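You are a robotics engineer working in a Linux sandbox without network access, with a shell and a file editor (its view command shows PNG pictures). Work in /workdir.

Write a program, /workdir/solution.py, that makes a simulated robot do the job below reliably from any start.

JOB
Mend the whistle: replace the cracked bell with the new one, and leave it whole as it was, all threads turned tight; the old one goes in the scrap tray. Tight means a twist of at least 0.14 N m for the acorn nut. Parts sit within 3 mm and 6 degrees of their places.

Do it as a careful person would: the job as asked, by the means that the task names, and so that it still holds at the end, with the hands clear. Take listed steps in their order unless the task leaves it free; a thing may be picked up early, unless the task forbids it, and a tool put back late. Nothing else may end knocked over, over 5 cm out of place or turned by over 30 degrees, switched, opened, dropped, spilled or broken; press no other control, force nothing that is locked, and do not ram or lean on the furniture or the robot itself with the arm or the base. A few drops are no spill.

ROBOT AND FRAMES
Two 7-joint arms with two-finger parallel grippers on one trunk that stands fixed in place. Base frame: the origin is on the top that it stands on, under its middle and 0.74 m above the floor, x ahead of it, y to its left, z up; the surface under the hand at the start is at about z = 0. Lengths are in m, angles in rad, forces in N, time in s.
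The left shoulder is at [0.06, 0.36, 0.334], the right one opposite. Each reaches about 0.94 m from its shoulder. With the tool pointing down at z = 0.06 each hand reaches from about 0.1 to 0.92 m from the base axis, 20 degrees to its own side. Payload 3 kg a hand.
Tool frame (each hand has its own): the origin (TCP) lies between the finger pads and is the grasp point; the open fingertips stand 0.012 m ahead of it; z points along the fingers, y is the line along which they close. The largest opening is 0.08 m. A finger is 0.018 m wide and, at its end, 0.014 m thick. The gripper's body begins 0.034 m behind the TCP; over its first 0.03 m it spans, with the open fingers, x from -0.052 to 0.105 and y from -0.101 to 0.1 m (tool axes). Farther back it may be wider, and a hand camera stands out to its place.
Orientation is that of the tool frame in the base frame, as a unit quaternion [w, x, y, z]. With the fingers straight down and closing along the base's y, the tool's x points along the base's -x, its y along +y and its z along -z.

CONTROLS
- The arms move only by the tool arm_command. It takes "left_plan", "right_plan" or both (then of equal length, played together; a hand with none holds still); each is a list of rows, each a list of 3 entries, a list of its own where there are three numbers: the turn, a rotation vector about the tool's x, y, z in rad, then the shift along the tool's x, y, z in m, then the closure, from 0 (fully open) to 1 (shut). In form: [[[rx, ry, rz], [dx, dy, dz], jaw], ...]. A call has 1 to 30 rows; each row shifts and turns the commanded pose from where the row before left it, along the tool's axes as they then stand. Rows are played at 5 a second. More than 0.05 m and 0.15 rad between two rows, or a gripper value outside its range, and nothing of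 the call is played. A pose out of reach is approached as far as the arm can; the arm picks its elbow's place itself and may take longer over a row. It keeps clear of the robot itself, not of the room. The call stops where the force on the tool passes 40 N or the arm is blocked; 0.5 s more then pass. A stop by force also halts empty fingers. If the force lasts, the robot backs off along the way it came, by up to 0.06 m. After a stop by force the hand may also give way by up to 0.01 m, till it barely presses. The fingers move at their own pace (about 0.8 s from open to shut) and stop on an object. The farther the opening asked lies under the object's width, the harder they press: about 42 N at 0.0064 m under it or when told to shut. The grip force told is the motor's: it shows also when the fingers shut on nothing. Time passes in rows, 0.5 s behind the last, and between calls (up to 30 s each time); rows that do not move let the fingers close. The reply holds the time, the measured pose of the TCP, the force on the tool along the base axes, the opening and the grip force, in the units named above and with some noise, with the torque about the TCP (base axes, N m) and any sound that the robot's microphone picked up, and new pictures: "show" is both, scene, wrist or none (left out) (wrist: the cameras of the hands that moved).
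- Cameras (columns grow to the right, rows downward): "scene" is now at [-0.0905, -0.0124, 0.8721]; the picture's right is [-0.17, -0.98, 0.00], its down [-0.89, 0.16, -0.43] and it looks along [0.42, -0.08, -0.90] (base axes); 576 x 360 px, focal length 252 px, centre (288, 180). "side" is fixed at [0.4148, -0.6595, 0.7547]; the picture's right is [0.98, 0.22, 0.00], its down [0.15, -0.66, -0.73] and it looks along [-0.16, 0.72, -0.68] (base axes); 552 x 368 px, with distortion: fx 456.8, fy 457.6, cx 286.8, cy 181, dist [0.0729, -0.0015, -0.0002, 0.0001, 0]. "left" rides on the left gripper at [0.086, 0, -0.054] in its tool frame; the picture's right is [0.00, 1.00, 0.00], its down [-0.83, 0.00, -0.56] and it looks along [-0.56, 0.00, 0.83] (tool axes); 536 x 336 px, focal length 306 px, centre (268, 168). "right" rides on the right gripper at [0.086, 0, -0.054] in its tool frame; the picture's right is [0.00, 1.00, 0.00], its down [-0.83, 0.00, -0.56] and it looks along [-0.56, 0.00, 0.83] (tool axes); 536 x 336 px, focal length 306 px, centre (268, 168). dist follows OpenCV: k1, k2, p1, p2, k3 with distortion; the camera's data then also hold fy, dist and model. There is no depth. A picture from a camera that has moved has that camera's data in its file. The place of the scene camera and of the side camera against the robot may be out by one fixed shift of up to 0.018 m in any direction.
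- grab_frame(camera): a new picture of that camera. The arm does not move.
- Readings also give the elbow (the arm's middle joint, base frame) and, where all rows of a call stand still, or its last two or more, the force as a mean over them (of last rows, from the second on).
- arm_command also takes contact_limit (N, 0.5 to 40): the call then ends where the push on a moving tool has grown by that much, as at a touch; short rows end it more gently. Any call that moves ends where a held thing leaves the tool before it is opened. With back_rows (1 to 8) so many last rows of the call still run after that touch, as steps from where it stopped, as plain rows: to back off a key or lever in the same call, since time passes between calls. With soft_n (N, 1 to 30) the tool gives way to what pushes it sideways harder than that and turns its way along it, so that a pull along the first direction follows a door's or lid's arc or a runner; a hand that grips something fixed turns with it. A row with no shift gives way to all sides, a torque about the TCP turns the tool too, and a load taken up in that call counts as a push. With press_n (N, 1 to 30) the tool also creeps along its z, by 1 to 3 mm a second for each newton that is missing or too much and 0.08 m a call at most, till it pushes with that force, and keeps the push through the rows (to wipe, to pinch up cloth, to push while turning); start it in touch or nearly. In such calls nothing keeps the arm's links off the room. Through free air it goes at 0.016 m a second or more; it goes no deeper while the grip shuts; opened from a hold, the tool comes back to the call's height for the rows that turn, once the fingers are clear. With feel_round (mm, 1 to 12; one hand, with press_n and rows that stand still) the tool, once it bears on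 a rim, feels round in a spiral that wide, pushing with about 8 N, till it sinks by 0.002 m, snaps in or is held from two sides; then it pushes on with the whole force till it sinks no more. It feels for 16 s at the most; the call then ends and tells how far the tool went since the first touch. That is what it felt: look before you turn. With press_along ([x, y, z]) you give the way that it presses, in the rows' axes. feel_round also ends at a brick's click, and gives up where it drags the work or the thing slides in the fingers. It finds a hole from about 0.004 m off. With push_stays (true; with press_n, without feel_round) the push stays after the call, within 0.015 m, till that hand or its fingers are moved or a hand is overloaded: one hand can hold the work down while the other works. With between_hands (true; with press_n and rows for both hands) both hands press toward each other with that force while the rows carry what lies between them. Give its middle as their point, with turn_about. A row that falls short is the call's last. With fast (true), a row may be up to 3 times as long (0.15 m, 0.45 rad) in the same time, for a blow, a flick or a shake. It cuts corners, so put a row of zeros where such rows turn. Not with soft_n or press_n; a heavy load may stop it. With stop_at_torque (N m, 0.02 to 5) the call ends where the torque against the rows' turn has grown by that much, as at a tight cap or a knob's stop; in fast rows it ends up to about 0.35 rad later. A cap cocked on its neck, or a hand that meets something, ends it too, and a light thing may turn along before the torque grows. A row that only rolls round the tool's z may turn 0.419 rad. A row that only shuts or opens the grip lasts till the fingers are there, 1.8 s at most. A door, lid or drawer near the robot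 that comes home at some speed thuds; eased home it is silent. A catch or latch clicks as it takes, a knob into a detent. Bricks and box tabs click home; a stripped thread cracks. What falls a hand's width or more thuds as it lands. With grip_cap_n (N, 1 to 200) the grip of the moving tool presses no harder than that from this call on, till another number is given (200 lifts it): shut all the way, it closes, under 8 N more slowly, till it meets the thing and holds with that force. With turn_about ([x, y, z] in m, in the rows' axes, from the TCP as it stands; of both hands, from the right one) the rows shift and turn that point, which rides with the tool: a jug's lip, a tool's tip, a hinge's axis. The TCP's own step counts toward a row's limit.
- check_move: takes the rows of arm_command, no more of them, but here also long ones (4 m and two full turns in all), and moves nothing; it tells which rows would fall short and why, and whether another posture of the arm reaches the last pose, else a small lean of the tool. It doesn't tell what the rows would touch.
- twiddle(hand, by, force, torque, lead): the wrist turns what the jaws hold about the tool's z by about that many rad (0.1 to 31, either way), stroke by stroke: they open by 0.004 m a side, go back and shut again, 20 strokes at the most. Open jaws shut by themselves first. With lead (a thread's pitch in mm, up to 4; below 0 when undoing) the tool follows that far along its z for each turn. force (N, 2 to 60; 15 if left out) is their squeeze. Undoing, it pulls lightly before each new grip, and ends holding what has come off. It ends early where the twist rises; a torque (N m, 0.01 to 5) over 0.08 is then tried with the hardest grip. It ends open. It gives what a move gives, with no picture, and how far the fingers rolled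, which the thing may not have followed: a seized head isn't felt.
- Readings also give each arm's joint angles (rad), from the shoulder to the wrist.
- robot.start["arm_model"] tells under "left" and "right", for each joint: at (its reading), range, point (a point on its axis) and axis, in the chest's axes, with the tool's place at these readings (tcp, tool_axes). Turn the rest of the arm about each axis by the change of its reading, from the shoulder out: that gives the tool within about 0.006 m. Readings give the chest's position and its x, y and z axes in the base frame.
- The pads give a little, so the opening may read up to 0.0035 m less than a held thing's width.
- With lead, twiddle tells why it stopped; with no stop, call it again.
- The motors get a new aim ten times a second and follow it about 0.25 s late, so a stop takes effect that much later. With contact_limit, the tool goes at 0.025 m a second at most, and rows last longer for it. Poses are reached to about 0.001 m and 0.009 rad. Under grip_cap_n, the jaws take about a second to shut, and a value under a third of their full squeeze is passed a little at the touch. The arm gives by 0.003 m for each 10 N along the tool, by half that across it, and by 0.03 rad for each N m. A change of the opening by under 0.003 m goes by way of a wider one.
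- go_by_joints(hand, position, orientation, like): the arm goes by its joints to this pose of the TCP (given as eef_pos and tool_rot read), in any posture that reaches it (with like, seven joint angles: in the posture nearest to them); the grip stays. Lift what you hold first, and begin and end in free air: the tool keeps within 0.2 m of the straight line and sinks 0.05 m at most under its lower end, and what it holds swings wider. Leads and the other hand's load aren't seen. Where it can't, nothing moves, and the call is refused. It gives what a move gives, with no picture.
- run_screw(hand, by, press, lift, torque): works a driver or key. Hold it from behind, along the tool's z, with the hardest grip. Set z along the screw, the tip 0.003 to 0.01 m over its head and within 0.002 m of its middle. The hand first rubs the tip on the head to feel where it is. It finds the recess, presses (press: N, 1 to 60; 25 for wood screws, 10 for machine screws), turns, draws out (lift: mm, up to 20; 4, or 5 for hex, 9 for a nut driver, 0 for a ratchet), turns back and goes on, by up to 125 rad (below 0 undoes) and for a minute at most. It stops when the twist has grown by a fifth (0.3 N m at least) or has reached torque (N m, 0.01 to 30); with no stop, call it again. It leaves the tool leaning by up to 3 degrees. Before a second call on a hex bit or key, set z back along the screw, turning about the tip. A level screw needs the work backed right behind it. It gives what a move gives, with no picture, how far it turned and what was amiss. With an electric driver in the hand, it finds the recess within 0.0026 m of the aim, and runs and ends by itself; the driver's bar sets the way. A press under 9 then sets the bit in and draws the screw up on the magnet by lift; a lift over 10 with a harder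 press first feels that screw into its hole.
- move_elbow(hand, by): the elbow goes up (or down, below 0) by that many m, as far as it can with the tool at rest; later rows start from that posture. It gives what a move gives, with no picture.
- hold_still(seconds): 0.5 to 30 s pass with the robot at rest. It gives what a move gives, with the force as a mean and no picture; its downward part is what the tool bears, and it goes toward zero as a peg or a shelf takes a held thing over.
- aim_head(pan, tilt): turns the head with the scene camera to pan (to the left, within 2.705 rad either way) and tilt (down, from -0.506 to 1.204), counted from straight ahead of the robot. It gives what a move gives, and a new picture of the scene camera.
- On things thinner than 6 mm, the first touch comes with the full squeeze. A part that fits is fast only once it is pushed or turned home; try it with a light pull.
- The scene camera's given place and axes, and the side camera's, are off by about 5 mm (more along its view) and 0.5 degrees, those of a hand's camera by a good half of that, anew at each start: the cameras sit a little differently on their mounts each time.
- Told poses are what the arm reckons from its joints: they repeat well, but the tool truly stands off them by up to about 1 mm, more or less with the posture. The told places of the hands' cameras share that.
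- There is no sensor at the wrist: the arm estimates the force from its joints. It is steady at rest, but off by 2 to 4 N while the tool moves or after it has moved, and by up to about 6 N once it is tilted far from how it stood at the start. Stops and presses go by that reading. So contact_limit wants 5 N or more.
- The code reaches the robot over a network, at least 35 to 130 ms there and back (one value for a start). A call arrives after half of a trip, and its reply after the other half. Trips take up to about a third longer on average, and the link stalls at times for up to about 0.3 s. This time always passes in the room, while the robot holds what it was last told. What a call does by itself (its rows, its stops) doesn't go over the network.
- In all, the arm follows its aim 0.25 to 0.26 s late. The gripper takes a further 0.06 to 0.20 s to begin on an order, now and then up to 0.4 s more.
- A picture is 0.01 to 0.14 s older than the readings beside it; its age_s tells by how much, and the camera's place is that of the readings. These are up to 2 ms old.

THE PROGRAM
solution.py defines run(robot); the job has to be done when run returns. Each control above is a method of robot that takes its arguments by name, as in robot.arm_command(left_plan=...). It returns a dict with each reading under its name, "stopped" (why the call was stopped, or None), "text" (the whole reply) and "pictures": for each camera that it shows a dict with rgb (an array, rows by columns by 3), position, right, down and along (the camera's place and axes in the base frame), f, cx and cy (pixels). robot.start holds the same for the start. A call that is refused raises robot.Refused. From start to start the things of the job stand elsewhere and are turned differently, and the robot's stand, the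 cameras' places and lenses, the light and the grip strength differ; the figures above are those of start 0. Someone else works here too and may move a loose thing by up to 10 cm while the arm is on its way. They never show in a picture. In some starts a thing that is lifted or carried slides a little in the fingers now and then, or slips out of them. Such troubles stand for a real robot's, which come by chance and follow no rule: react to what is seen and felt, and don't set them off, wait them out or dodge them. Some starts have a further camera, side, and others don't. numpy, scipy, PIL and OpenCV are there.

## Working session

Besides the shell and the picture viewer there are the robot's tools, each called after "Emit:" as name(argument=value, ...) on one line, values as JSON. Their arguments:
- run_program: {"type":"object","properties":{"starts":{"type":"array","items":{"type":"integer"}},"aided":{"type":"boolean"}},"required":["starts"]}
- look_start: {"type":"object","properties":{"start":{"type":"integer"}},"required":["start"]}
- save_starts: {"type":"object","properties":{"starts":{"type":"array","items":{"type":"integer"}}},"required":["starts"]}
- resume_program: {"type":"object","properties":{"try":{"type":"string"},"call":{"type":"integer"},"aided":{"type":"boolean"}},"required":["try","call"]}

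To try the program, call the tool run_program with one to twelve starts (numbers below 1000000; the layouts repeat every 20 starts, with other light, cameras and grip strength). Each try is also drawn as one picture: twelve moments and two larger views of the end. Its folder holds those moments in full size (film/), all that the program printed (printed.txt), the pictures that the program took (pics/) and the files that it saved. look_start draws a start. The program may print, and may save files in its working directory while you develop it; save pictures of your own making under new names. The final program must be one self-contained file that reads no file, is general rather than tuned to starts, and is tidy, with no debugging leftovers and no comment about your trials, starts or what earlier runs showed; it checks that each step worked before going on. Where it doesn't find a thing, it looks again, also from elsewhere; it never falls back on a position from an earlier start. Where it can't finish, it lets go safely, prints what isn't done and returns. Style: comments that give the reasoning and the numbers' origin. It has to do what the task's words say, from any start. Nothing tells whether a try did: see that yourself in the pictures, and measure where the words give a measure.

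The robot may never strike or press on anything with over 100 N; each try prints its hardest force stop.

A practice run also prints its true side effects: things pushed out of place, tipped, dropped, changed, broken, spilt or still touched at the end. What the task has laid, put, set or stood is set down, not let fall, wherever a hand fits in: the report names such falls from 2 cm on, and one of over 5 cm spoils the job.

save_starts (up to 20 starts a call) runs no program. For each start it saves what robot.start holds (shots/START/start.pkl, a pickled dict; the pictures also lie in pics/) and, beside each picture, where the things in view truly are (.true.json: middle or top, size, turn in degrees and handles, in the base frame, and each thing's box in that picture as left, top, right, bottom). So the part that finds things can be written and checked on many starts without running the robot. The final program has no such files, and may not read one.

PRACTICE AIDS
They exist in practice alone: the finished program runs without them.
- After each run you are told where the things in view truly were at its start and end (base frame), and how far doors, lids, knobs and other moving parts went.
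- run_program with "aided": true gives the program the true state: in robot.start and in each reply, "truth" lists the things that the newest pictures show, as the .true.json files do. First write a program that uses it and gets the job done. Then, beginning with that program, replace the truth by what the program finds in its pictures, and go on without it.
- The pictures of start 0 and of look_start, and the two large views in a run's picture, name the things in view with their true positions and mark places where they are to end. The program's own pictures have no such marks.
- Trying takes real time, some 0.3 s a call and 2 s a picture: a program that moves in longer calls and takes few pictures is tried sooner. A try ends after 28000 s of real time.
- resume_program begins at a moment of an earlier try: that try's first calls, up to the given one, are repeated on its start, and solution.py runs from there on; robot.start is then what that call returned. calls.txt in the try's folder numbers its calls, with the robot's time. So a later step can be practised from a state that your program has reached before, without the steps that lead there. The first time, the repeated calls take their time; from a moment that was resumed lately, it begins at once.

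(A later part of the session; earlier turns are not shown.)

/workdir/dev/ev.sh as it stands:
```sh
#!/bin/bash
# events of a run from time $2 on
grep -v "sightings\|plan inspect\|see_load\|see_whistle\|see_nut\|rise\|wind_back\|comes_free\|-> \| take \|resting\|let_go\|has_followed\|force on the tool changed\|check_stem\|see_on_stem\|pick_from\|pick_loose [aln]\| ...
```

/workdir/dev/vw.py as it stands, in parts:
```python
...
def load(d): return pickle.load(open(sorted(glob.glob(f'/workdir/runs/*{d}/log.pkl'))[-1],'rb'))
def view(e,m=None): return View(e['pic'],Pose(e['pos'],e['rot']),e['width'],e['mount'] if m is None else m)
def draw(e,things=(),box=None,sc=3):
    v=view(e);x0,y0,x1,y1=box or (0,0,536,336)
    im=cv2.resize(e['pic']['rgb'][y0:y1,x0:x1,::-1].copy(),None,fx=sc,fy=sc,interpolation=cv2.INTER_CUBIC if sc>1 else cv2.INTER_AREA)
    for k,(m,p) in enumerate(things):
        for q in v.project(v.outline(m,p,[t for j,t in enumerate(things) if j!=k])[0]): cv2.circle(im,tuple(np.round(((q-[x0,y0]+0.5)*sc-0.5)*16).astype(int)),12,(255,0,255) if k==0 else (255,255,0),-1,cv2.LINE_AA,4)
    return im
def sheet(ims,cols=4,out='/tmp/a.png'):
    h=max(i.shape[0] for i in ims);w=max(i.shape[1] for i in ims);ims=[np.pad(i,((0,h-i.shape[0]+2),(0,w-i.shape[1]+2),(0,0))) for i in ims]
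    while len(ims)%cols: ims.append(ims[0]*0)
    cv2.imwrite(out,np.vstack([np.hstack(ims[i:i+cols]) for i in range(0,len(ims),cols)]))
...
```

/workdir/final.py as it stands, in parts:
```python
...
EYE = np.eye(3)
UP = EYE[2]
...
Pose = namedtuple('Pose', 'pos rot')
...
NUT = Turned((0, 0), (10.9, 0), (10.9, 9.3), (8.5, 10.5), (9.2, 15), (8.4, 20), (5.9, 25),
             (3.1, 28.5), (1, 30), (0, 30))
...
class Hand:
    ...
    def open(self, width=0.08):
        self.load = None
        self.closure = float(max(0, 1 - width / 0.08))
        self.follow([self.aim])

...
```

Emit:
run_program(starts=[144,152,155,159,160,161,162,163,166,168,169,170], aided=true)

```text
start 144: the program ran to its end; ended at 911 s after 659 calls; force stops 0; side effects: none; picture: runs/053_start144/film.png
truly, at the start (base frame, m): new bell middle [0.369, 0.185, 0.036], turned -175.0 degrees; lock collar middle [0.36, 0.02, 0.147], turned -90.0 degrees; acorn nut middle [0.36, 0.02, 0.167], turned -90.0 degrees; cracked bell middle [0.36, 0.02, 0.116], turned -90.0 degrees; scrap tray top [0.35, -0.13, 0.013], turned 90.0 degrees; leaflet middle [0.58, 0.047, 0.133], turned -94.0 degrees; scrap tray middle [0.35, -0.13, 0.023], turned -90.0 degrees
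truly, at the end (base frame, m): new bell middle [0.357, 0.019, 0.116], turned 159.0 degrees; lock collar middle [0.357, 0.019, 0.147], turned 175.0 degrees; acorn nut middle [0.357, 0.019, 0.167], turned 22.0 degrees; cracked bell middle [0.349, -0.128, 0.04], turned -66.0 degrees; scrap tray top [0.35, -0.13, 0.013], turned 90.0 degrees
The whistle is mended.

start 152: the program ran to its end; ended at 838 s after 606 calls; force stops 0; side effects: none; picture: runs/053_start152/film.png
truly, at the start (base frame, m): new bell middle [0.341, 0.152, 0.036], turned 153.0 degrees; lock collar middle [0.26, 0.02, 0.147], turned -90.0 degrees; acorn nut middle [0.26, 0.02, 0.167], turned -90.0 degrees; cracked bell middle [0.26, 0.02, 0.116], turned -90.0 degrees; scrap tray top [0.25, -0.13, 0.013], turned 90.0 degrees; leaflet middle [0.511, -0.029, 0.133], turned -89.0 degrees; whistle body middle [0.26, 0.019, 0.085], turned -90.0 degrees
truly, at the end (base frame, m): new bell middle [0.261, 0.019, 0.116], turned 127.0 degrees; lock collar middle [0.26, 0.019, 0.147], turned -105.0 degrees; acorn nut middle [0.261, 0.019, 0.167], turned 33.0 degrees; cracked bell middle [0.251, -0.129, 0.04], turned -66.0 degrees; scrap tray top [0.25, -0.13, 0.013], turned 90.0 degrees
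The whistle is mended.

start 155: the program ran to its end; ended at 1159 s after 744 calls; force stops 0; side effects: none; picture: runs/053_start155/film.png
truly, at the start (base frame, m): new bell middle [0.303, 0.24, 0.036], turned 79.0 degrees; lock collar middle [0.26, 0.07, 0.147], turned -90.0 degrees; acorn nut middle [0.26, 0.07, 0.167], turned -90.0 degrees; cracked bell middle [0.26, 0.07, 0.116], turned -90.0 degrees; scrap tray top [0.25, -0.08, 0.013], turned 90.0 degrees; leaflet middle [0.517, -0.037, 0.133], turned -91.0 degrees; scrap tray middle [0.25, -0.08, 0.023], turned -90.0 degrees; whistle body middle [0.26, 0.069, 0.085], turned -90.0 degrees
truly, at the end (base frame, m): new bell middle [0.254, 0.073, 0.116], turned 41.0 degrees; lock collar middle [0.255, 0.072, 0.147], turned -59.0 degrees; acorn nut middle [0.255, 0.072, 0.167], turned -153.0 degrees; cracked bell middle [0.25, -0.08, 0.04], turned -65.0 degrees; scrap tray top [0.25, -0.079, 0.013], turned 90.0 degrees
Trouble: the lock collar slipped out of the fingers.
Trouble: the new bell slipped out of the fingers.
The whistle is mended.

start 159: the program ran to its end; ended at 867 s after 661 calls; force stops 0; side effects: none; picture: runs/053_start159/film.png
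truly, at the start (base frame, m): new bell middle [0.273, 0.172, 0.036], turned -57.0 degrees; lock collar middle [0.36, 0.07, 0.147], turned -90.0 degrees; acorn nut middle [0.36, 0.07, 0.167], turned -90.0 degrees; cracked bell middle [0.36, 0.07, 0.116], turned -90.0 degrees; scrap tray top [0.35, -0.08, 0.013], turned 90.0 degrees; leaflet middle [0.573, -0.005, 0.133], turned -88.0 degrees; scrap tray middle [0.35, -0.08, 0.023], turned -90.0 degrees; whistle body middle [0.36, 0.069, 0.085], turned -90.0 degrees
truly, at the end (base frame, m): new bell middle [0.354, 0.07, 0.116], turned -87.0 degrees; lock collar middle [0.354, 0.07, 0.147], turned -97.0 degrees; acorn nut middle [0.354, 0.07, 0.167], turned 22.0 degrees; cracked bell middle [0.348, -0.079, 0.04], turned -67.0 degrees; scrap tray top [0.349, -0.079, 0.013], turned 90.0 degrees
The whistle is mended.

start 160: the program ran to its end; ended at 1078 s after 740 calls; force stops 0; side effects: none; picture: runs/053_start160/film.png
truly, at the start (base frame, m): new bell middle [0.321, 0.167, 0.036], turned 61.0 degrees; lock collar middle [0.36, 0.02, 0.147], turned -90.0 degrees; acorn nut middle [0.36, 0.02, 0.167], turned -90.0 degrees; cracked bell middle [0.36, 0.02, 0.116], turned -90.0 degrees; scrap tray top [0.35, -0.13, 0.013], turned 90.0 degrees; leaflet middle [0.584, -0.082, 0.133], turned -88.0 degrees; scrap tray middle [0.35, -0.13, 0.023], turned -90.0 degrees; whistle body middle [0.36, 0.019, 0.085], turned -90.0 degrees; whistle board middle [0.35, 0.02, 0.005], turned -90.0 degrees
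truly, at the end (base frame, m): new bell middle [0.358, 0.032, 0.116], turned 54.0 degrees; lock collar middle [0.358, 0.032, 0.147], turned -56.0 degrees; acorn nut middle [0.358, 0.032, 0.167], turned 2.0 degrees; cracked bell middle [0.35, -0.128, 0.04], turned -65.0 degrees; scrap tray top [0.351, -0.129, 0.013], turned 90.0 degrees
Trouble: the new bell slipped out of the fingers.
The whistle is mended.

start 161: the program ran to its end; ended at 937 s after 690 calls; force stops 0; side effects: none; picture: runs/053_start161/film.png
truly, at the start (base frame, m): new bell middle [0.323, 0.314, 0.036], turned 28.0 degrees; lock collar middle [0.36, 0.12, 0.147], turned -90.0 degrees; acorn nut middle [0.36, 0.12, 0.167], turned -90.0 degrees; cracked bell middle [0.36, 0.12, 0.116], turned -90.0 degrees; scrap tray top [0.35, -0.03, 0.013], turned 90.0 degrees; leaflet middle [0.587, 0.097, 0.133], turned -94.0 degrees; scrap tray middle [0.35, -0.03, 0.023], turned -90.0 degrees; whistle body middle [0.36, 0.119, 0.085], turned -90.0 degrees
truly, at the end (base frame, m): new bell middle [0.36, 0.121, 0.116], turned -28.0 degrees; lock collar middle [0.36, 0.121, 0.147], turned 175.0 degrees; acorn nut middle [0.36, 0.121, 0.167], turned -16.0 degrees; cracked bell middle [0.349, -0.031, 0.04], turned -66.0 degrees; scrap tray top [0.35, -0.03, 0.013], turned 90.0 degrees
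Trouble: the new bell slipped out of the fingers.
The whistle is mended.

start 162: the program ran to its end; ended at 942 s after 694 calls; force stops 0; side effects: none; picture: runs/053_start162/film.png
truly, at the start (base frame, m): new bell middle [0.376, 0.206, 0.036], turned -106.0 degrees; lock collar middle [0.31, 0.07, 0.147], turned -90.0 degrees; acorn nut middle [0.31, 0.07, 0.167], turned -90.0 degrees; cracked bell middle [0.31, 0.07, 0.116], turned -90.0 degrees; scrap tray top [0.3, -0.08, 0.013], turned 90.0 degrees; leaflet middle [0.547, 0.078, 0.133], turned -82.0 degrees; scrap tray middle [0.3, -0.08, 0.023], turned -90.0 degrees; whistle body middle [0.31, 0.069, 0.085], turned -90.0 degrees; whistle board middle [0.3, 0.07, 0.005], turned -90.0 degrees
truly, at the end (base frame, m): new bell middle [0.306, 0.071, 0.116], turned -131.0 degrees; lock collar middle [0.307, 0.071, 0.147], turned -161.0 degrees; acorn nut middle [0.307, 0.07, 0.167], turned 24.0 degrees; cracked bell middle [0.301, -0.077, 0.04], turned -66.0 degrees; scrap tray top [0.299, -0.08, 0.013], turned 90.0 degrees
The whistle is mended.

start 163: the program ran to its end; ended at 931 s after 637 calls; force stops 0; side effects: none; picture: runs/053_start163/film.png
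truly, at the start (base frame, m): new bell middle [0.184, 0.168, 0.036], turned 73.0 degrees; lock collar middle [0.26, 0.07, 0.147], turned -90.0 degrees; acorn nut middle [0.26, 0.07, 0.167], turned -90.0 degrees; cracked bell middle [0.26, 0.07, 0.116], turned -90.0 degrees; scrap tray top [0.25, -0.08, 0.013], turned 90.0 degrees; leaflet middle [0.477, 0.027, 0.133], turned -93.0 degrees
truly, at the end (base frame, m): new bell middle [0.26, 0.07, 0.116], turned 59.0 degrees; acorn nut middle [0.259, 0.07, 0.167], turned 21.0 degrees; cracked bell middle [0.249, -0.078, 0.04], turned -66.0 degrees; scrap tray top [0.25, -0.08, 0.013], turned 90.0 degrees
Trouble: the lock collar slipped out of the fingers.
Trouble: the acorn nut is not where it was.
The whistle is mended.

start 166: the program ran to its end; ended at 856 s after 643 calls; force stops 0; side effects: none; picture: runs/053_start166/film.png
truly, at the start (base frame, m): new bell middle [0.369, 0.118, 0.036], turned 115.0 degrees; lock collar middle [0.36, -0.08, 0.147], turned -90.0 degrees; acorn nut middle [0.36, -0.08, 0.167], turned -90.0 degrees; cracked bell middle [0.36, -0.08, 0.116], turned -90.0 degrees; scrap tray top [0.35, -0.23, 0.013], turned 90.0 degrees; leaflet middle [0.573, -0.206, 0.133], turned -87.0 degrees; whistle body middle [0.36, -0.081, 0.085], turned -90.0 degrees; whistle board middle [0.35, -0.08, 0.005], turned -90.0 degrees
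truly, at the end (base frame, m): new bell middle [0.349, -0.082, 0.116], turned 74.0 degrees; lock collar middle [0.349, -0.082, 0.147], turned 157.0 degrees; acorn nut middle [0.348, -0.082, 0.167], turned 4.0 degrees; cracked bell middle [0.351, -0.228, 0.04], turned -68.0 degrees; scrap tray top [0.35, -0.229, 0.013], turned 90.0 degrees; leaflet middle [0.573, -0.206, 0.133], turned -87.0 degrees; scrap tray middle [0.35, -0.229, 0.023], turned -90.0 degrees
The whistle is mended.

start 168: the program ran to its end; ended at 918 s after 675 calls; force stops 0; side effects: none; picture: runs/053_start168/film.png
truly, at the start (base frame, m): new bell middle [0.273, 0.135, 0.036], turned 80.0 degrees; lock collar middle [0.21, -0.03, 0.147], turned -90.0 degrees; acorn nut middle [0.21, -0.03, 0.167], turned -90.0 degrees; cracked bell middle [0.21, -0.03, 0.116], turned -90.0 degrees; scrap tray top [0.2, -0.18, 0.013], turned 90.0 degrees; leaflet middle [0.445, 0.035, 0.133], turned -99.0 degrees; scrap tray middle [0.2, -0.18, 0.023], turned -90.0 degrees; whistle body middle [0.21, -0.031, 0.085], turned -90.0 degrees
truly, at the end (base frame, m): new bell middle [0.206, -0.03, 0.116], turned 55.0 degrees; lock collar middle [0.207, -0.031, 0.147], turned -93.0 degrees; acorn nut middle [0.206, -0.03, 0.167], turned 21.0 degrees; cracked bell middle [0.2, -0.18, 0.04], turned -112.0 degrees; scrap tray top [0.199, -0.18, 0.013], turned 90.0 degrees
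The whistle is mended.

start 169: the program ran to its end; ended at 1044 s after 760 calls; force stops 0; side effects: none; picture: runs/053_start169/film.png
truly, at the start (base frame, m): new bell middle [0.217, -0.017, 0.036], turned -102.0 degrees; lock collar middle [0.31, -0.08, 0.147], turned -90.0 degrees; acorn nut middle [0.31, -0.08, 0.167], turned -90.0 degrees; cracked bell middle [0.31, -0.08, 0.116], turned -90.0 degrees; scrap tray top [0.3, -0.23, 0.013], turned 90.0 degrees; leaflet middle [0.532, -0.015, 0.133], turned -90.0 degrees; whistle body middle [0.31, -0.081, 0.085], turned -90.0 degrees
truly, at the end (base frame, m): new bell middle [0.343, 0.055, 0.036], turned -148.0 degrees; lock collar middle [0.253, 0.026, 0.014], turned -110.0 degrees; acorn nut middle [0.338, -0.246, 0.023], turned -178.0 degrees; cracked bell middle [0.298, -0.232, 0.04], turned -112.0 degrees; scrap tray top [0.3, -0.23, 0.013], turned 89.0 degrees; scrap tray middle [0.3, -0.23, 0.023], turned -91.0 degrees
Trouble: the right hand stopped 10 mm short of its aim.
Trouble: the right hand has no way to handle the acorn nut there.
Trouble: the right hand stopped 97 mm short of its aim.
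Trouble: the right hand stopped 74 mm short of its aim.
Trouble: the right hand stopped 56 mm short of its aim.
Trouble: the left hand has no way to handle the acorn nut there.
Trouble: the left hand has no way to handle the acorn nut there.
Trouble: the right hand has no way to handle the acorn nut there.
Trouble: the right hand has no way to handle the acorn nut there.
Trouble: the right hand has no way to handle the acorn nut there.
Trouble: the left hand has no way to handle the acorn nut there.
Trouble: the left hand has no way to handle the acorn nut there.
Trouble: the right hand has no way to handle the acorn nut there.
Trouble: the right hand has no way to handle the acorn nut there.
Not done: the new bell is not fitted; the lock collar is not fitted; the acorn nut is not fitted; the acorn nut is not tightened.

start 170: the program ran to its end; ended at 835 s after 629 calls; force stops 0; side effects: none; picture: runs/053_start170/film.png
truly, at the start (base frame, m): new bell middle [0.211, 0.24, 0.036], turned 125.0 degrees; lock collar middle [0.26, 0.07, 0.147], turned -90.0 degrees; acorn nut middle [0.26, 0.07, 0.167], turned -90.0 degrees; cracked bell middle [0.26, 0.07, 0.116], turned -90.0 degrees; scrap tray top [0.25, -0.08, 0.013], turned 90.0 degrees; leaflet middle [0.511, 0.142, 0.133], turned -91.0 degrees
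truly, at the end (base frame, m): new bell middle [0.262, 0.069, 0.116], turned 110.0 degrees; lock collar middle [0.262, 0.069, 0.147], turned -91.0 degrees; acorn nut middle [0.261, 0.069, 0.167], turned 23.0 degrees; cracked bell middle [0.25, -0.079, 0.04], turned -66.0 degrees; scrap tray top [0.25, -0.08, 0.013], turned 90.0 degrees
The whistle is mended.
```

```bash
cd /workdir; python3 dev/sum.py 053 | cut -c1-170 | head -60; cat dev/e2.sh;  for s in 160 166 155; do echo == $s; grep " rise \|catch_thread\|tighten\|unscrew" runs/053_start$s/dbg.txt | awk '{printf "%s %s %s %s %s%s%s%s | ", $1,($2=="rise"?$3:$2),$5,$7,$8,$9,$10,$11} END{print ""}'; done
```

```text
053_start144 grip 24.6  short 0 | -0.05 119.0 0.0 ; 0.01 118.0 0.0 ; -0.04 115.0 -1.0 ; 0.01 114.0 -1.0 ; -0.16 113.0 -1.0 [-0.4 -0.1]
053_start152 grip 20.4  short 1 | -0.11 128.0 -1.0 ; -0.19 127.0 -1.0 ; -0.14 126.0 -1.0 ; -0.18 125.0 -1.0 ; -0.10 124.0 -1.0 [ 0.1 -0.3]
053_start155 grip 43.0 left short 1 | -0.17 -45.0 -7.0 ; -0.14 -45.0 -9.0 ; -0.04 -51.0 -9.0 ; -0.27 -52.0 -9.0 ; 0.36 -53.0 -10.0 [-2.4  0.5]
     403   ! go travel right [257.3  70.  246. ] to [258.7  70.3 245.4] [2.255, -0.234, -1.107, 2.428, -0.29, 0.834, 1.358] t: 403.3
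     403   ! set_down the lock collar slipped out of the fingers
     403   ! put_away the lock collar slipped out of the fingers
     600   ! go travel right [302.1 240.2 239.4] to [302.7 240.7 245.8] [-1.077, -0.665, 2.091, 1.754, 0.639, 1.105, 0.398] t: 600.0
     600   ! thread_on the new bell slipped out of the fingers
     600   ! put_on the new bell slipped out of the fingers
053_start159 grip 34.9  short 0 | 0.20 124.0 -2.0 ; 0.18 125.0 -3.0 ; 0.13 119.0 -3.0 ; 0.21 118.0 -4.0 ; 0.18 118.0 -6.0 [-3.  -1.5]
053_start160 grip 43.4 left short 0 | -0.73 117.0 -5.0 ; -0.53 117.0 -8.0 ; -0.63 110.0 -11.0 ; -0.70 108.0 -12.0 ; -0.70 104.0 -12.0 [-3.6  8.6]
     480   ! go travel right [362.5  22.5 246. ] to [361.3  22.6 245.3] [0.326, -0.075, 0.572, 2.386, 0.061, 0.819, 0.86] t: 479.8
     480   ! thread_on the new bell slipped out of the fingers
     480   ! put_on the new bell slipped out of the fingers
053_start161 grip 21.4  short 0 | 0.11 78.0 0.0 ; 0.13 77.0 0.0 ; 0.20 75.0 0.0 ; 0.04 75.0 0.0 ; 0.13 74.0 0.0 [-0.2  0.1]
     487   ! go pick_loose right [323.3 315.6  82.9] to [323.3 315.1  82. ] [1.143, 0.853, 0.072, 1.435, -0.075, 0.848, 0.84] t: 486.8
     487   ! pick_loose the new bell slipped out of the fingers
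     487   ! put_on the new bell slipped out of the fingers
053_start162 grip 35.1  short 0 | -0.03 125.0 0.0 ; -0.14 125.0 0.0 ; -0.00 117.0 -1.0 ; -0.08 116.0 -1.0 ; 0.12 115.0 -1.0 [-0.3  0.5]
053_start163 grip 30.8  short 0 | -0.10 126.0 -1.0 ; -0.17 126.0 -1.0 ; -0.13 119.0 -1.0 ; -0.17 113.0 -1.0 ; -0.13 112.0 -1.0 [-0.4 -0.1]
     366   ! go travel right [259.9  70.3 245.9] to [260.7  70.8 245. ] [0.553, -0.122, 0.583, 2.433, 0.089, 0.806, 1.075] t: 366.4
     366   ! set_down the lock collar slipped out of the fingers
     366   ! put_away the lock collar slipped out of the fingers
     574   ! pick_loose the acorn nut is not where it was
     574   ! put_on the acorn nut is not where it was
053_start166 grip 40.6  short 0 | 0.06 121.0 -17.0 ; -0.02 120.0 -17.0 ; 0.05 114.0 -17.0 ; 0.08 112.0 -17.0 ; -0.03 112.0 -18.0 [-8.8 -2.6]
053_start168 grip 35.4 left short 0 | -0.11 121.0 0.0 ; -0.04 120.0 0.0 ; -0.06 112.0 0.0 ; -0.04 111.0 0.0 ; -0.05 111.0 0.0 [-0.4  0. ]
053_start169 grip 37.9 left short 1 | 4.81 -68.0 2.0 ; 5.38 104.0 2.0 ; 5.81 -84.0 2.0 ; 6.51 88.0 2.0 ; 7.15 -100.0 1.0 [1.1 2. ]
     658   ! go thread_on right [303.7 -80.2 174.7] to [304.1 -74.2 183.3] [-0.963, -0.445, 2.103, 2.33, 2.854, -0.574, -1.325] t: 658.
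     658   ! thread_on the right hand stopped 10 mm short of its aim
     658   ! put_on the right hand stopped 10 mm short of its aim
     665   ! set_down the right hand has no way to handle the acorn nut there
     691   ! go travel right [304.9 -84.4 196.4] to [303.9 -82.6 302. ] [-0.812, -0.414, 1.936, 2.36, 2.855, -0.578, -1.36] t: 690.8
     693   ! go travel right [306.  -86.8 204.4] to [304.9 -84.4 301.9] [-0.74, -0.401, 1.862, 2.377, 2.845, -0.571, -1.365] t: 693.3
     704   ! go travel right [307.6 -89.9 219. ] to [306.5 -87.7 302.1] [-0.623, -0.377, 1.733, 2.395, 2.831, -0.572, -1.375] t: 704.0
     706   ! go travel right [308.4 -91.7 228.5] to [307.6 -89.9 302.8] [-0.545, -0.372, 1.641, 2.402, 2.84, -0.576, -1.405] t: 706.5
     716   ! go travel right [309.7 -93.6 239.6] to [309.2 -92.6 303.8] [-0.445, -0.372, 1.531, 2.414, 2.84, -0.576, -1.424] t: 716.0
     718   ! go travel right [311.2 -95.5 247.9] to [309.7 -93.6 303.8] [-0.382, -0.38, 1.459, 2.419, 2.843, -0.576, -1.443] t: 718.5
     726    stop [310.7 -95.4 247.8]  ['heard: thud'] F [-0.6, 1.9, 0.1]
     734   ! go travel right [311.6 -96.7 255.1] to [310.7 -95.5 304.7] [-0.3, -0.37, 1.375, 2.431, 2.827, -0.574, -1.447] t: 734.5
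     908   ! pick_loose the left hand has no way to handle the acorn nut there
     908   ! put_away the left hand has no way to handle the acorn nut there
     917   ! pick_loose the left hand has no way to handle the acorn nut there
     917   ! put_away the left hand has no way to handle the acorn nut there
     947   ! pick_loose the right hand has no way to handle the acorn nut there
     947   ! put_away the right hand has no way to handle the acorn nut there
     955   ! pick_loose the right hand has no way to handle the acorn nut there
     955   ! put_away the right hand has no way to handle the acorn nut there
     963   ! pick_loose the right hand has no way to handle the acorn nut there
     963   ! put_away the right hand has no way to handle the acorn nut there
     991   ! pick_loose the left hand has no way to handle the acorn nut there
     991   ! put_away the left hand has no way to handle the acorn nut there
     999   ! pick_loose the left hand has no way to handle the acorn nut there
     999   ! put_away the left hand has no way to handle the acorn nut there
     1027   ! pick_loose the right hand has no way to handle the acorn nut there
     1027   ! put_away the right hand has no way to handle the acorn nut there
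     1035   ! pick_loose the right hand has no way to handle the acorn nut there
     1035   ! put_away the right hand has no way to handle the acorn nut there
053_start170 grip 34.2  short 0 | 0.06 124.0 0.0 ; 0.08 124.0 -1.0 ; 0.15 116.0 -1.0 ; 0.12 115.0 -1.0 ; 0.13 114.0 -1.0 [1.5 0.9]
#!/bin/bash
/workdir/dev/ev.sh $1 ${2:-0} 2000 | grep -v "hold\|^[0-9]* inspect\|crown\|^[0-9]* set_down\|recover\|! put_\|thread\|unscrew\|calibrate" | awk '!/fit #/ || /q 0.[4-9]/'| cut -c1-${4:-115} | head -${3:-40}
== 160
115 unscrew    | 121 -0.21 0.0 0.0 [0.2-0.3] | 133 0.94 172.0 0.0 [0.10.1] | 147 1.42 -16.0 0.0 [-0.10.6] | 161 2.10 156.0 0.0 [0.20.3] | 174 2.38 -33.0 1.0 [0.90.4] | 187 2.96 139.0 1.0 [0.80.6] | 201 3.77 -49.0 1.0 [1.1.] | 214 4.26 123.0 1.0 [1.11.] | 227 4.91 -65.0 1.0 [0.91.4] | 240 5.60 107.0 1.0 [1.1.3] | 254 6.20 -81.0 1.0 [1.11.2] | 288 6.76 93.0 1.0 [1.21.5] | 319 7.38 -96.0 1.0 [1.21.6] | 809 catch_thread    | 817 tighten    | 828 6.59 -105.0 1.0 [2.73.4] | 841 5.96 80.0 1.0 [2.53.3] | 852 5.32 -93.0 1.0 [3.3.] | 863 4.80 96.0 1.0 [3.3.4] | 874 4.09 -76.0 1.0 [2.73.5] | 886 3.41 112.0 0.0 [2.83.9] | 897 2.84 -59.0 0.0 [3.24.] | 910 2.12 127.0 0.0 [3.43.9] | 921 1.83 -45.0 0.0 [2.74.4] | 932 1.25 145.0 0.0 [3.3.9] | 944 0.53 -26.0 -1.0 [3.24.6] | 950 0.55 -26.0 -1.0 [-0.4-0.1] | 960 -0.65 -71.0 -1.0 [-0.40.5] | 969 -0.66 -117.0 -1.0 [-0.40.5] | 977 -0.62 -162.0 -1.0 [-0.40.5] | 985 -0.63 152.0 -1.0 [-0.30.5] | 994 -0.64 121.0 -2.0 [-0.41.5] | 1003 -0.72 117.0 -4.0 [-1.2.9] | 1012 -0.73 117.0 -5.0 [-1.33.4] | 1020 -0.53 117.0 -8.0 [-2.35.4] | 1031 -0.63 110.0 -11.0 [-3.27.6] | 1042 -0.70 108.0 -12.0 [-3.68.3] | 1054 -0.70 104.0 -12.0 [-3.68.6] | 
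== 166
116 unscrew    | 122 -0.36 0.0 0.0 [0.2-0.1] | 136 0.60 172.0 0.0 [0.20.2] | 149 1.38 -16.0 0.0 [-0.10.4] | 162 1.92 157.0 0.0 [-0.20.3] | 176 2.52 -32.0 0.0 [-0.60.3] | 188 3.17 141.0 0.0 [-0.20.7] | 200 3.79 -47.0 0.0 [-0.30.7] | 212 4.43 124.0 0.0 [-0.40.9] | 225 5.04 -64.0 0.0 [-0.50.9] | 239 5.49 108.0 0.0 [-0.60.9] | 252 6.04 -80.0 0.0 [-0.61.2] | 285 6.79 92.0 1.0 [0.52.] | 316 7.46 -95.0 0.0 [-1.11.5] | 576 catch_thread    | 585 tighten    | 595 7.16 -94.0 -4.0 [-2.10.4] | 607 6.56 93.0 -4.0 [-2.20.4] | 619 5.90 -79.0 -5.0 [-2.30.7] | 631 5.24 110.0 -5.0 [-2.11.] | 643 4.65 -62.0 -5.0 [-2.1.1] | 655 4.00 126.0 -5.0 [-2.31.3] | 666 3.31 -47.0 -5.0 [-2.10.9] | 678 2.71 141.0 -5.0 [-2.31.1] | 689 2.08 -31.0 -5.0 [-2.40.7] | 701 1.52 157.0 -5.0 [-2.61.] | 713 0.87 -16.0 -5.0 [-2.71.1] | 724 0.47 -151.0 -5.0 [-2.71.] | 730 0.20 -151.0 -5.0 [0.20.3] | 739 0.07 166.0 -5.0 [0.30.5] | 748 -0.05 128.0 -7.0 [-1.4-0.1] | 756 -0.07 126.0 -10.0 [-3.4-1.2] | 766 0.02 122.0 -13.0 [-5.9-2.] | 775 0.07 121.0 -13.0 [-5.7-2.] | 784 0.07 121.0 -14.0 [-5.9-1.9] | 793 0.06 121.0 -17.0 [-8.2-2.6] | 802 -0.02 120.0 -17.0 [-8.3-2.3] | 812 0.05 114.0 -17.0 [-8.3-2.5] | 823 0.08 112.0 -17.0 [-8.3-2.6] | 832 -0.03 112.0 -18.0 [-8.8-2.6] | 
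== 155
118 unscrew    | 124 -0.04 0.0 0.0 [0.4-0.3] | 138 0.83 172.0 0.0 [-0.10.] | 153 1.48 -15.0 0.0 [0.1-0.] | 167 1.70 157.0 0.0 [0.2-0.1] | 180 2.48 -31.0 0.0 [-0.2-0.5] | 193 3.09 142.0 0.0 [0.-0.2] | 207 3.62 -46.0 0.0 [-0.1-0.] | 222 4.19 126.0 0.0 [-0.10.3] | 237 4.90 -62.0 0.0 [-0.30.1] | 252 5.55 110.0 0.0 [-0.20.] | 266 6.18 -78.0 0.0 [-0.10.] | 298 6.81 95.0 0.0 [-0.4-0.4] | 335 7.28 -94.0 1.0 [-0.7-0.5] | 871 catch_thread    | 881 tighten    | 892 7.02 96.0 0.0 [-1.50.6] | 904 6.29 -76.0 0.0 [-2.0.8] | 917 5.66 112.0 0.0 [-2.11.] | 929 5.00 -60.0 0.0 [-2.11.2] | 942 4.46 127.0 0.0 [-2.21.3] | 954 3.81 -45.0 0.0 [-2.51.6] | 967 3.11 144.0 -1.0 [-2.81.3] | 978 2.66 -28.0 -1.0 [-2.51.6] | 990 2.03 160.0 -1.0 [-2.71.6] | 1002 1.37 -11.0 -1.0 [-3.11.6] | 1015 0.86 176.0 -1.0 [-3.12.2] | 1026 0.35 44.0 -1.0 [-3.42.1] | 1033 0.37 44.0 -1.0 [-0.-0.7] | 1042 0.34 -2.0 -1.0 [-0.1-0.8] | 1051 0.32 -36.0 -4.0 [-0.8-2.5] | 1061 0.33 -43.0 -5.0 [-1.2-2.] | 1071 0.19 -43.0 -6.0 [-1.-2.] | 1080 0.26 -44.0 -7.0 [-1.2-1.1] | 1090 -0.17 -45.0 -7.0 [-1.3-1.2] | 1100 -0.14 -45.0 -9.0 [-2.3-0.] | 1112 -0.04 -51.0 -9.0 [-2.3-0.1] | 1124 -0.27 -52.0 -9.0 [-2.2-0.] | 1134 0.36 -53.0 -10.0 [-2.40.5] | 
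```

```bash
cd /workdir && awk '$1>310' runs/053_start169/dbg.txt | grep -v "sightings\|crown" | cut -c1-190 | head -90
```

```text
311 comes_free right
314   -> False [-4.2, -1.5, -1.8]
315 comes_free right
320   -> True [0.4, 0.4, -0.6]
321 set_down right
321   plan set_down cost 0.2 [329.7  38.7  22.1] yaw 23 lean 0 0.00 0
335    fit #37 see_load acorn nut q 0.51 [329.1  39.6  52.8] err [-0.9  0.6 -0.2] tilt 0/0
335    fit #37 see_load acorn nut q 0.73 [328.6  39.5  53.7] err [-1.4  0.5  0.7] tilt 3/0
338    stop [329.4  39.2  22.6] stopped in row 7 (right hand): the force on the tool changed [] F [-1.5, -0.7, 0.8]
338 let_go right
339 has_followed acorn nut right
340    fit #38 has_followed acorn nut q 0.80 [329.5  39.9  24.4] err [0.5 0.9 0.4] tilt 1/0
340   -> False [-0.5, -1.3, -0.6]
344    fit #39 set_down acorn nut q 0.88 [329.9  40.1  24. ] err [0.9 1.1 0. ] tilt 0/0
344 put_away lock collar right
344 pick_from_stem lock collar right
344 check_stem lock collar right
351    fit #40 see_whistle whistle body q 0.84 [311.  -78.3  84.2] err [-0.   0.7 -0.8] tilt 0/0
351    fit #40 see_on_stem lock collar q 0.86 [311.  -77.2 148.2] err [0.  0.8 0.2] tilt 0/0
358 take lock collar right
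360    fit #41 see_resting_load lock collar q 0.48 [310.7 -77.  148.2] err [-0.3  1.   0.2] tilt 0/0
360   hold [ 0.2  0.  12.2] 0.0232 22.0
360 comes_free right
365   -> True [-0.6, 1.2, -0.5]
367 set_down right
367   plan set_down cost 0.4 [255.  70.  22.] yaw 23 lean 0 0.00 0
381    fit #42 see_load lock collar q 0.38 [254.4  69.6  43.7] err [-0.6  0.6  0.7] tilt 0/0
381    fit #42 see_load lock collar q 0.65 [254.2  70.   43.3] err [-0.8  1.   0.3] tilt 2/0
384    stop [254.8  69.4  21.6] stopped in row 9 (right hand): the force on the tool changed [] F [-1.8, 0.2, 0.5]
384 let_go right
385 has_followed lock collar right
386    fit #43 has_followed lock collar q 0.74 [255.5  70.2  13.2] err [ 0.5  1.2 -0.8] tilt 1/0
386   -> False [-1.2, 0.6, -0.8]
390    fit #44 set_down lock collar q 0.82 [255.1  70.1  13.5] err [ 0.1  1.1 -0.5] tilt 0/0
390 put_away cracked bell right
402    posture right [-0.2  0.1 -1.   1.8  0.1  1.3 -0.2] [ 0.8 -0.1 -1.9  1.8 -0.1  1.3 -0.1] t: 404.3
402    posture left [ 0.8 -0.1 -1.8  1.8 -0.1  1.3 -0.1] [-1.1  0.  -0.1  1.9 -0.   1.3 -0.1] t: 408.2
413 calibrate left
418    fit #45 see_whistle whistle body q 0.84 [311.3 -81.1  84.2] err [ 0.3 -2.1 -0.8] tilt 0/0
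434    fit #48 calibrate whistle body q 0.81 [311.9 -79.   84.2] err [ 0.9 -0.  -0.8] tilt 0/0
434 pick_from_stem cracked bell left
434 check_stem cracked bell left
440    fit #49 see_whistle whistle body q 0.84 [311.6 -79.1  84.2] err [ 0.6 -0.1 -0.8] tilt 0/0
440    fit #49 see_on_stem bell q 0.80 [311.6 -78.  116. ] err [0.6 0.  0. ] tilt 0/0
448 take cracked bell left
451    fit #50 see_resting_load bell q 0.73 [311.8 -77.9 116. ] err [0.8 0.1 0. ] tilt 0/0
451   hold [-0.1  0.4 42.3] 0.0419 22.9
451 comes_free left
456   -> True [1.0, -1.3, -2.8]
459 set_down left
459   plan set_down cost 0.8 [ 298.8 -229.8   55.3] yaw -23 lean 0 0.00 0
464    fit #51 see_frame scrap tray q 0.99 [ 300.3 -229.1   37. ] err [ 0.3 -0.1 14. ] tilt 0/0
472    fit #52 see_load bell q 0.71 [ 299.3 -229.2   71. ] err [ 0.3 -0.2  0. ] tilt 0/0
472    fit #52 see_load bell q 0.81 [ 299.3 -229.3   70.7] err [ 0.3 -0.3 -0.3] tilt 0/0
476    stop [ 300.  -230.5   55.5] stopped in row 9 (left hand): the force on the tool changed  [] F [0.4, -0.8, 2.2]
476 let_go left
477 has_followed cracked bell left
478    fit #53 has_followed bell q 0.74 [ 298.3 -231.1   40. ] err [ 0.3 -0.1  0. ] tilt 0/0
478   -> False [1.0, 0.2, 0.7]
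483    fit #54 set_down cracked bell q 0.86 [ 298.7 -231.2   40. ] err [ 0.7 -0.2 -0. ] tilt 0/0
483 put_on new bell left
494    posture left [-2.4  1.   1.8  1.8 -1.   1.7  0.5] [ 0.8 -0.1 -1.8  1.8 -0.1  1.3 -0.1] t: 501.3
494    posture right [ 0.8 -0.1 -1.9  1.8 -0.1  1.3 -0.1] [-1.   0.  -0.1  1.9  0.   1.3 -0.1] t: 505.2
510 pick_loose new bell right
510   plan pick_loose cost 0.0 [217.1 -16.2  52. ] yaw 23 lean 0  0
524    fit #55 measured_grip new bell q 0.92 [217. -16.  36.] err [-0. -0. -0.] tilt 0/0
528    fit #56 measured_grip new bell q 0.88 [217.1 -15.7  36. ] err [ 0.1  0.3 -0. ] tilt 0/0
530 take new bell right
533    fit #57 see_resting_load bell q 0.87 [216.9 -15.5  36. ] err [-0.1  0.5 -0. ] tilt 0/0
533   hold [ 1.   0.5 42.8] 0.0417 22.1
534 thread_on new bell right
539    fit #58 see_load bell q 0.82 [310.9 -78.1 199.2] err [-0.1  0.9  0.2] tilt 0/0
539    fit #58 see_load bell q 0.81 [311.  -78.1 199.4] err [-0.   0.9  0.4] tilt 1/0
539    fit #58 see_whistle whistle body q 0.79 [310.9 -78.6  84.2] err [-0.1  0.4 -0.8] tilt 0/0
549    stop [312.  -78.6 131.8] stopped in row 29 (right hand): the force on the tool change [] F [-2.3, 1.0, -2.6]
549 let_go right
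550 has_followed new bell right
551    fit #59 has_followed bell q 0.79 [311.4 -77.8 115.5] err [ 0.4  1.2 -0.5] tilt 0/0
551   -> False [-2.0, 1.3, -0.7]
554 check_stem new bell right
557    fit #60 see_whistle whistle body q 0.80 [311.  -78.6  84.2] err [ 0.   0.4 -0.8] tilt 0/0
557    fit #60 see_on_stem bell q 0.89 [311.  -77.9 116. ] err [ 0.   1.1 -0. ] tilt 0/0
557 put_on lock collar right
557 pick_loose lock collar right
557   plan pick_loose cost 0.0 [255.1  70.1  22. ] yaw 23 lean 0  0
573    fit #61 measured_grip lock collar q 0.79 [255.4  70.2  13.5] err [ 0.4  1.2 -0.5] tilt 0/0
577    fit #62 measured_grip lock collar q 0.80 [255.2  69.8  13.5] err [ 0.2  0.8 -0.5] tilt 0/0
579 take lock collar right
582    fit #63 see_resting_load lock collar q 0.79 [255.3  70.5  13.5] err [ 0.3  1.5 -0.5] tilt 0/0
582   hold [-0.   0.7 13. ] 0.0232 22.2
```

```bash
cd /workdir && awk '$1>582 && $1<760' runs/053_start169/dbg.txt | grep -v "sightings\|crown" | cut -c1-170 | head -50; python3 - <<'E'
import glob,re,numpy as np
for f in sorted(glob.glob('/workdir/runs/053_*/dbg.txt')+glob.glob('/workdir/runs/049_*/dbg.txt')):
    L=open(f).read().split('\n');k=max([i for i,l in enumerate(L) if ' tighten' in l],default=0)
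    if not k: continue
    H=[re.search(r'\[(.*?)\]',l)[1].split() for l in L[:k] if ' hold ' in l];H=np.array(H,float)
    r=np.array([[float(l.split()[j]) for j in(2,4,6)] for l in L[k:] if ' rise ' in l])
    print(f.split('/')[-2],L[k].split()[-1],'hold y',H[-3:,1],'unscrew y',H[1:11,1].mean().round(2),'body turn',r[-1,2]-r[0,2])
E
```

```text
583 thread_on lock collar right
591    fit #64 see_load lock collar q 0.46 [311.2 -77.  176.8] err [ 1.2  1.  -0.2] tilt 0/0
591    fit #64 see_load lock collar q 0.78 [311.2 -77.  176.3] err [ 1.2  1.  -0.7] tilt 1/0
591    fit #64 see_whistle whistle body q 0.83 [310.9 -78.7  84.2] err [-0.1  0.3 -0.8] tilt 0/0
597    stop [311.  -77.9 156.1] stopped in row 11 (right hand): the force on the tool change [] F [0.3, 0.7, 0.7]
597 let_go right
598 has_followed lock collar right
599    fit #65 has_followed lock collar q 0.77 [311.  -77.4 147.3] err [ 1.   0.6 -0.7] tilt 1/0
599   -> False [-1.0, 0.4, 0.9]
601 check_stem lock collar right
605    fit #66 see_whistle whistle body q 0.87 [310.9 -78.6  84.2] err [-0.1  0.4 -0.8] tilt 0/0
605    fit #66 see_on_stem lock collar q 0.92 [311.  -77.4 147.3] err [ 1.   0.6 -0.7] tilt 0/0
605 put_on acorn nut right
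605 pick_loose acorn nut right
605   plan pick_loose cost 0.0 [329.9  40.1  22.2] yaw 23 lean 0  0
619    fit #67 measured_grip acorn nut q 0.92 [329.8  39.9  24. ] err [0.8 0.9 0. ] tilt 0/0
623    fit #68 measured_grip acorn nut q 0.86 [330.2  39.9  24. ] err [1.2 0.9 0. ] tilt 0/0
626 take acorn nut right
628    fit #69 see_resting_load acorn nut q 0.70 [329.9  40.5  24. ] err [ 0.9  0.5 -0. ] tilt 0/0
628   hold [ 0.4  0.7 14. ] 0.0211 22.4
630 thread_on acorn nut right
639    fit #70 see_load acorn nut q 0.27 [311.5 -76.5 187.8] err [-1.5  0.5 -0.2] tilt 0/1
639    fit #70 see_load acorn nut q 0.45 [307.4 -73.  181.4] err [-5.6  4.  -6.6] tilt 31/1
639    fit #70 see_whistle whistle body q 0.78 [310.6 -78.5  84.2] err [-0.4  0.5 -0.8] tilt 0/0
644    stop [316.6 -81.7 173.9] stopped in row 7 (right hand): the force on the tool changed [] F [-0.7, -0.7, 0.8]
644 catch_thread right
650   short stroke [10.4 -0.1 16.6] [-0.8 -3.9 -0.3] [-0.977, -0.452, 2.121, 2.325, 2.855, -0.572, -1.346]
650 comes_free right
655   -> True [-3.7, 0.8, -1.9]
655   -> False [-3.7, 0.8, -1.9]
658   ! go thread_on right [303.7 -80.2 174.7] to [304.1 -74.2 183.3] [-0.963, -0.445, 2.103, 2.33, 2.854, -0.574, -1.325] t: 658.5
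658   ! thread_on the right hand stopped 10 mm short of its aim
658   ! put_on the right hand stopped 10 mm short of its aim
658 recover right
658 comes_free right
664   -> True [-1.2, 0.7, -2.7]
665 set_down right
665   ! set_down the right hand has no way to handle the acorn nut there
665 recover right
665 comes_free right
686   -> True [-0.7, 0.3, 0.3]
691   ! go travel right [304.9 -84.4 196.4] to [303.9 -82.6 302. ] [-0.812, -0.414, 1.936, 2.36, 2.855, -0.578, -1.36] t: 690.8
691    posture right [-0.8 -0.4  1.9  2.4  2.9 -0.6 -1.4] [-0.8 -0.4  1.9  2.4  2.9 -0.6 -1.4] t: 690.8
693   ! go travel right [306.  -86.8 204.4] to [304.9 -84.4 301.9] [-0.74, -0.401, 1.862, 2.377, 2.845, -0.571, -1.365] t: 693.3
693   ! recover the right hand stopped 97 mm short of its aim
693 recover right
693 comes_free right
699   -> True [-1.4, 0.7, -1.1]
704   ! go travel right [307.6 -89.9 219. ] to [306.5 -87.7 302.1] [-0.623, -0.377, 1.733, 2.395, 2.831, -0.572, -1.375] t: 704.0
704    posture right [-0.6 -0.4  1.7  2.4  2.8 -0.6 -1.4] [-0.6 -0.4  1.7  2.4  2.8 -0.6 -1.4] t: 704.0
049_start144 right hold y [ 0.   0.1 -0.3] unscrew y -0.36 body turn -23.0
049_start145 right hold y [0.5 0.5 0.6] unscrew y 0.32 body turn -1.0
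049_start147 right hold y [-0.2 -0.2 -0.2] unscrew y -0.39 body turn -1.0
049_start151 right hold y [-0.2  0.  -0.3] unscrew y -0.53 body turn -4.0
049_start152 left hold y [-1.  -1.4 -0.9] unscrew y -0.06 body turn -28.0
049_start153 right hold y [-0.8 -0.7 -0.7] unscrew y -0.76 body turn -4.0
049_start154 right hold y [0.6 0.5 0.6] unscrew y -0.33 body turn -2.0
049_start155 right hold y [0.1 0.  0. ] unscrew y -0.48 body turn -36.0
049_start156 right hold y [ 0.3  0.1 -0. ] unscrew y -0.34 body turn -1.0
049_start157 right hold y [-0.1 -0.6 -0. ] unscrew y -0.41 body turn -2.0
049_start158 right hold y [0.8 0.5 0.6] unscrew y 0.29 body turn -1.0
049_start159 right hold y [0.9 0.4 0.6] unscrew y -0.06 body turn -14.0
053_start144 right hold y [ 0.3  0.1 -0.3] unscrew y -0.19 body turn -2.0
053_start152 right hold y [-0.5 -0.6 -0.5] unscrew y 0.0 body turn -1.0
053_start155 left hold y [0.3 1.  0.9] unscrew y -0.29 body turn -10.0
053_start159 right hold y [0.9 0.8 0.6] unscrew y 0.14 body turn -5.0
053_start160 left hold y [1.1 1.3 1.5] unscrew y 0.65 body turn -13.0
053_start161 right hold y [0.5 0.4 0.5] unscrew y 0.67 body turn -1.0
053_start162 right hold y [0.8 0.9 1.1] unscrew y -0.1 body turn -2.0
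053_start163 right hold y [ 0.6 -0.4  0.3] unscrew y 0.56 body turn -2.0
053_start166 right hold y [1.  0.8 1. ] unscrew y 0.18 body turn -14.0
053_start168 right hold y [ 0.2 -0.   0.5] unscrew y -0.52 body turn -1.0
053_start170 right hold y [-0.2 -0.2 -0.2] unscrew y 0.22 body turn -2.0
```

```bash
cd /workdir && awk '$1>935 && $1<990' runs/053_start160/dbg.txt | cut -c1-130; cat > /tmp/l4.py <<'E'
import sys;sys.path.insert(0,'/workdir/dev')
from vw import *
import re
ims=[]
L=load('053_start169');e=L[70];v=view(e)
ims.append(draw(e,[([(NUT,0.0)],Pose(np.array([.3115,-.0765,.1878-.015]),EYE))],(198,200,338,336),4))
e=L[69];ims.append(draw(e,[([(NUT,0.0)],Pose(np.array([.3299,.0405,.009]),EYE))],(198,200,338,336),4))
L=load('053_start160')
for l in open('/workdir/runs/053_start160/dbg.txt'):
    m=re.match(r'(\d+) +fit #(\d+) see_nut acorn nut q \S+ \[(.*?)\]',l)
    if m and 935<int(m[1])<975:
        ims.append(draw(L[int(m[2])],[([(NUT,0.0)],Pose(np.array(m[3].split(),float)/1e3-UP*.015,EYE))],(198,200,338,336),4))
sheet(ims,3)
E
python3 /tmp/l4.py
```

```text
936 wind_back left
941    fit #94 see_whistle whistle body q 0.84 [362.8  25.   84.2] err [ 1.8  2.  -0.8] tilt 0/0
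941    fit #94 see_nut acorn nut q 0.96 [362.6  26.  167.8] err [ 1.6  2.  -0.2] tilt 0/0
944   rise 0.53 rel -26.0 body -1.0 [3.2 4.6]
944 wind_back left
947    fit #95 see_whistle whistle body q 0.79 [362.4  25.   84.2] err [ 1.4  2.  -0.8] tilt 0/0
947    fit #95 see_nut acorn nut q 0.95 [362.3  25.8 167.9] err [ 1.3  1.8 -0.1] tilt 0/0
950   rise 0.55 rel -26.0 body -1.0 [-0.4 -0.1]
953 wind_back left
957    fit #96 see_whistle whistle body q 0.81 [362.4  25.5  84.2] err [ 1.4  2.5 -0.8] tilt 0/0
957    fit #96 see_nut acorn nut q 0.71 [362.3  26.3 166.6] err [ 1.3  2.3 -1.4] tilt 0/0
960   rise -0.65 rel -71.0 body -1.0 [-0.4  0.5]
962 wind_back left
966    fit #97 see_whistle whistle body q 0.79 [362.3  25.5  84.2] err [ 1.3  2.5 -0.8] tilt 0/0
966    fit #97 see_nut acorn nut q 0.83 [362.3  26.4 166.6] err [ 1.3  2.4 -0.4] tilt 0/0
969   rise -0.66 rel -117.0 body -1.0 [-0.4  0.5]
972 wind_back left
975    fit #98 see_whistle whistle body q 0.78 [362.3  25.6  84.2] err [ 1.3  2.6 -0.8] tilt 0/0
975    fit #98 see_nut acorn nut q 0.86 [362.3  26.4 166.7] err [ 1.3  2.4 -0.3] tilt 0/0
977   rise -0.62 rel -162.0 body -1.0 [-0.4  0.5]
980 wind_back left
984    fit #99 see_whistle whistle body q 0.80 [362.5  25.6  84.2] err [ 1.5  2.6 -0.8] tilt 0/0
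984    fit #99 see_nut acorn nut q 0.88 [362.4  26.5 166.7] err [ 1.4  2.5 -0.3] tilt 0/0
985   rise -0.63 rel 152.0 body -1.0 [-0.3  0.5]
988 wind_back left
```

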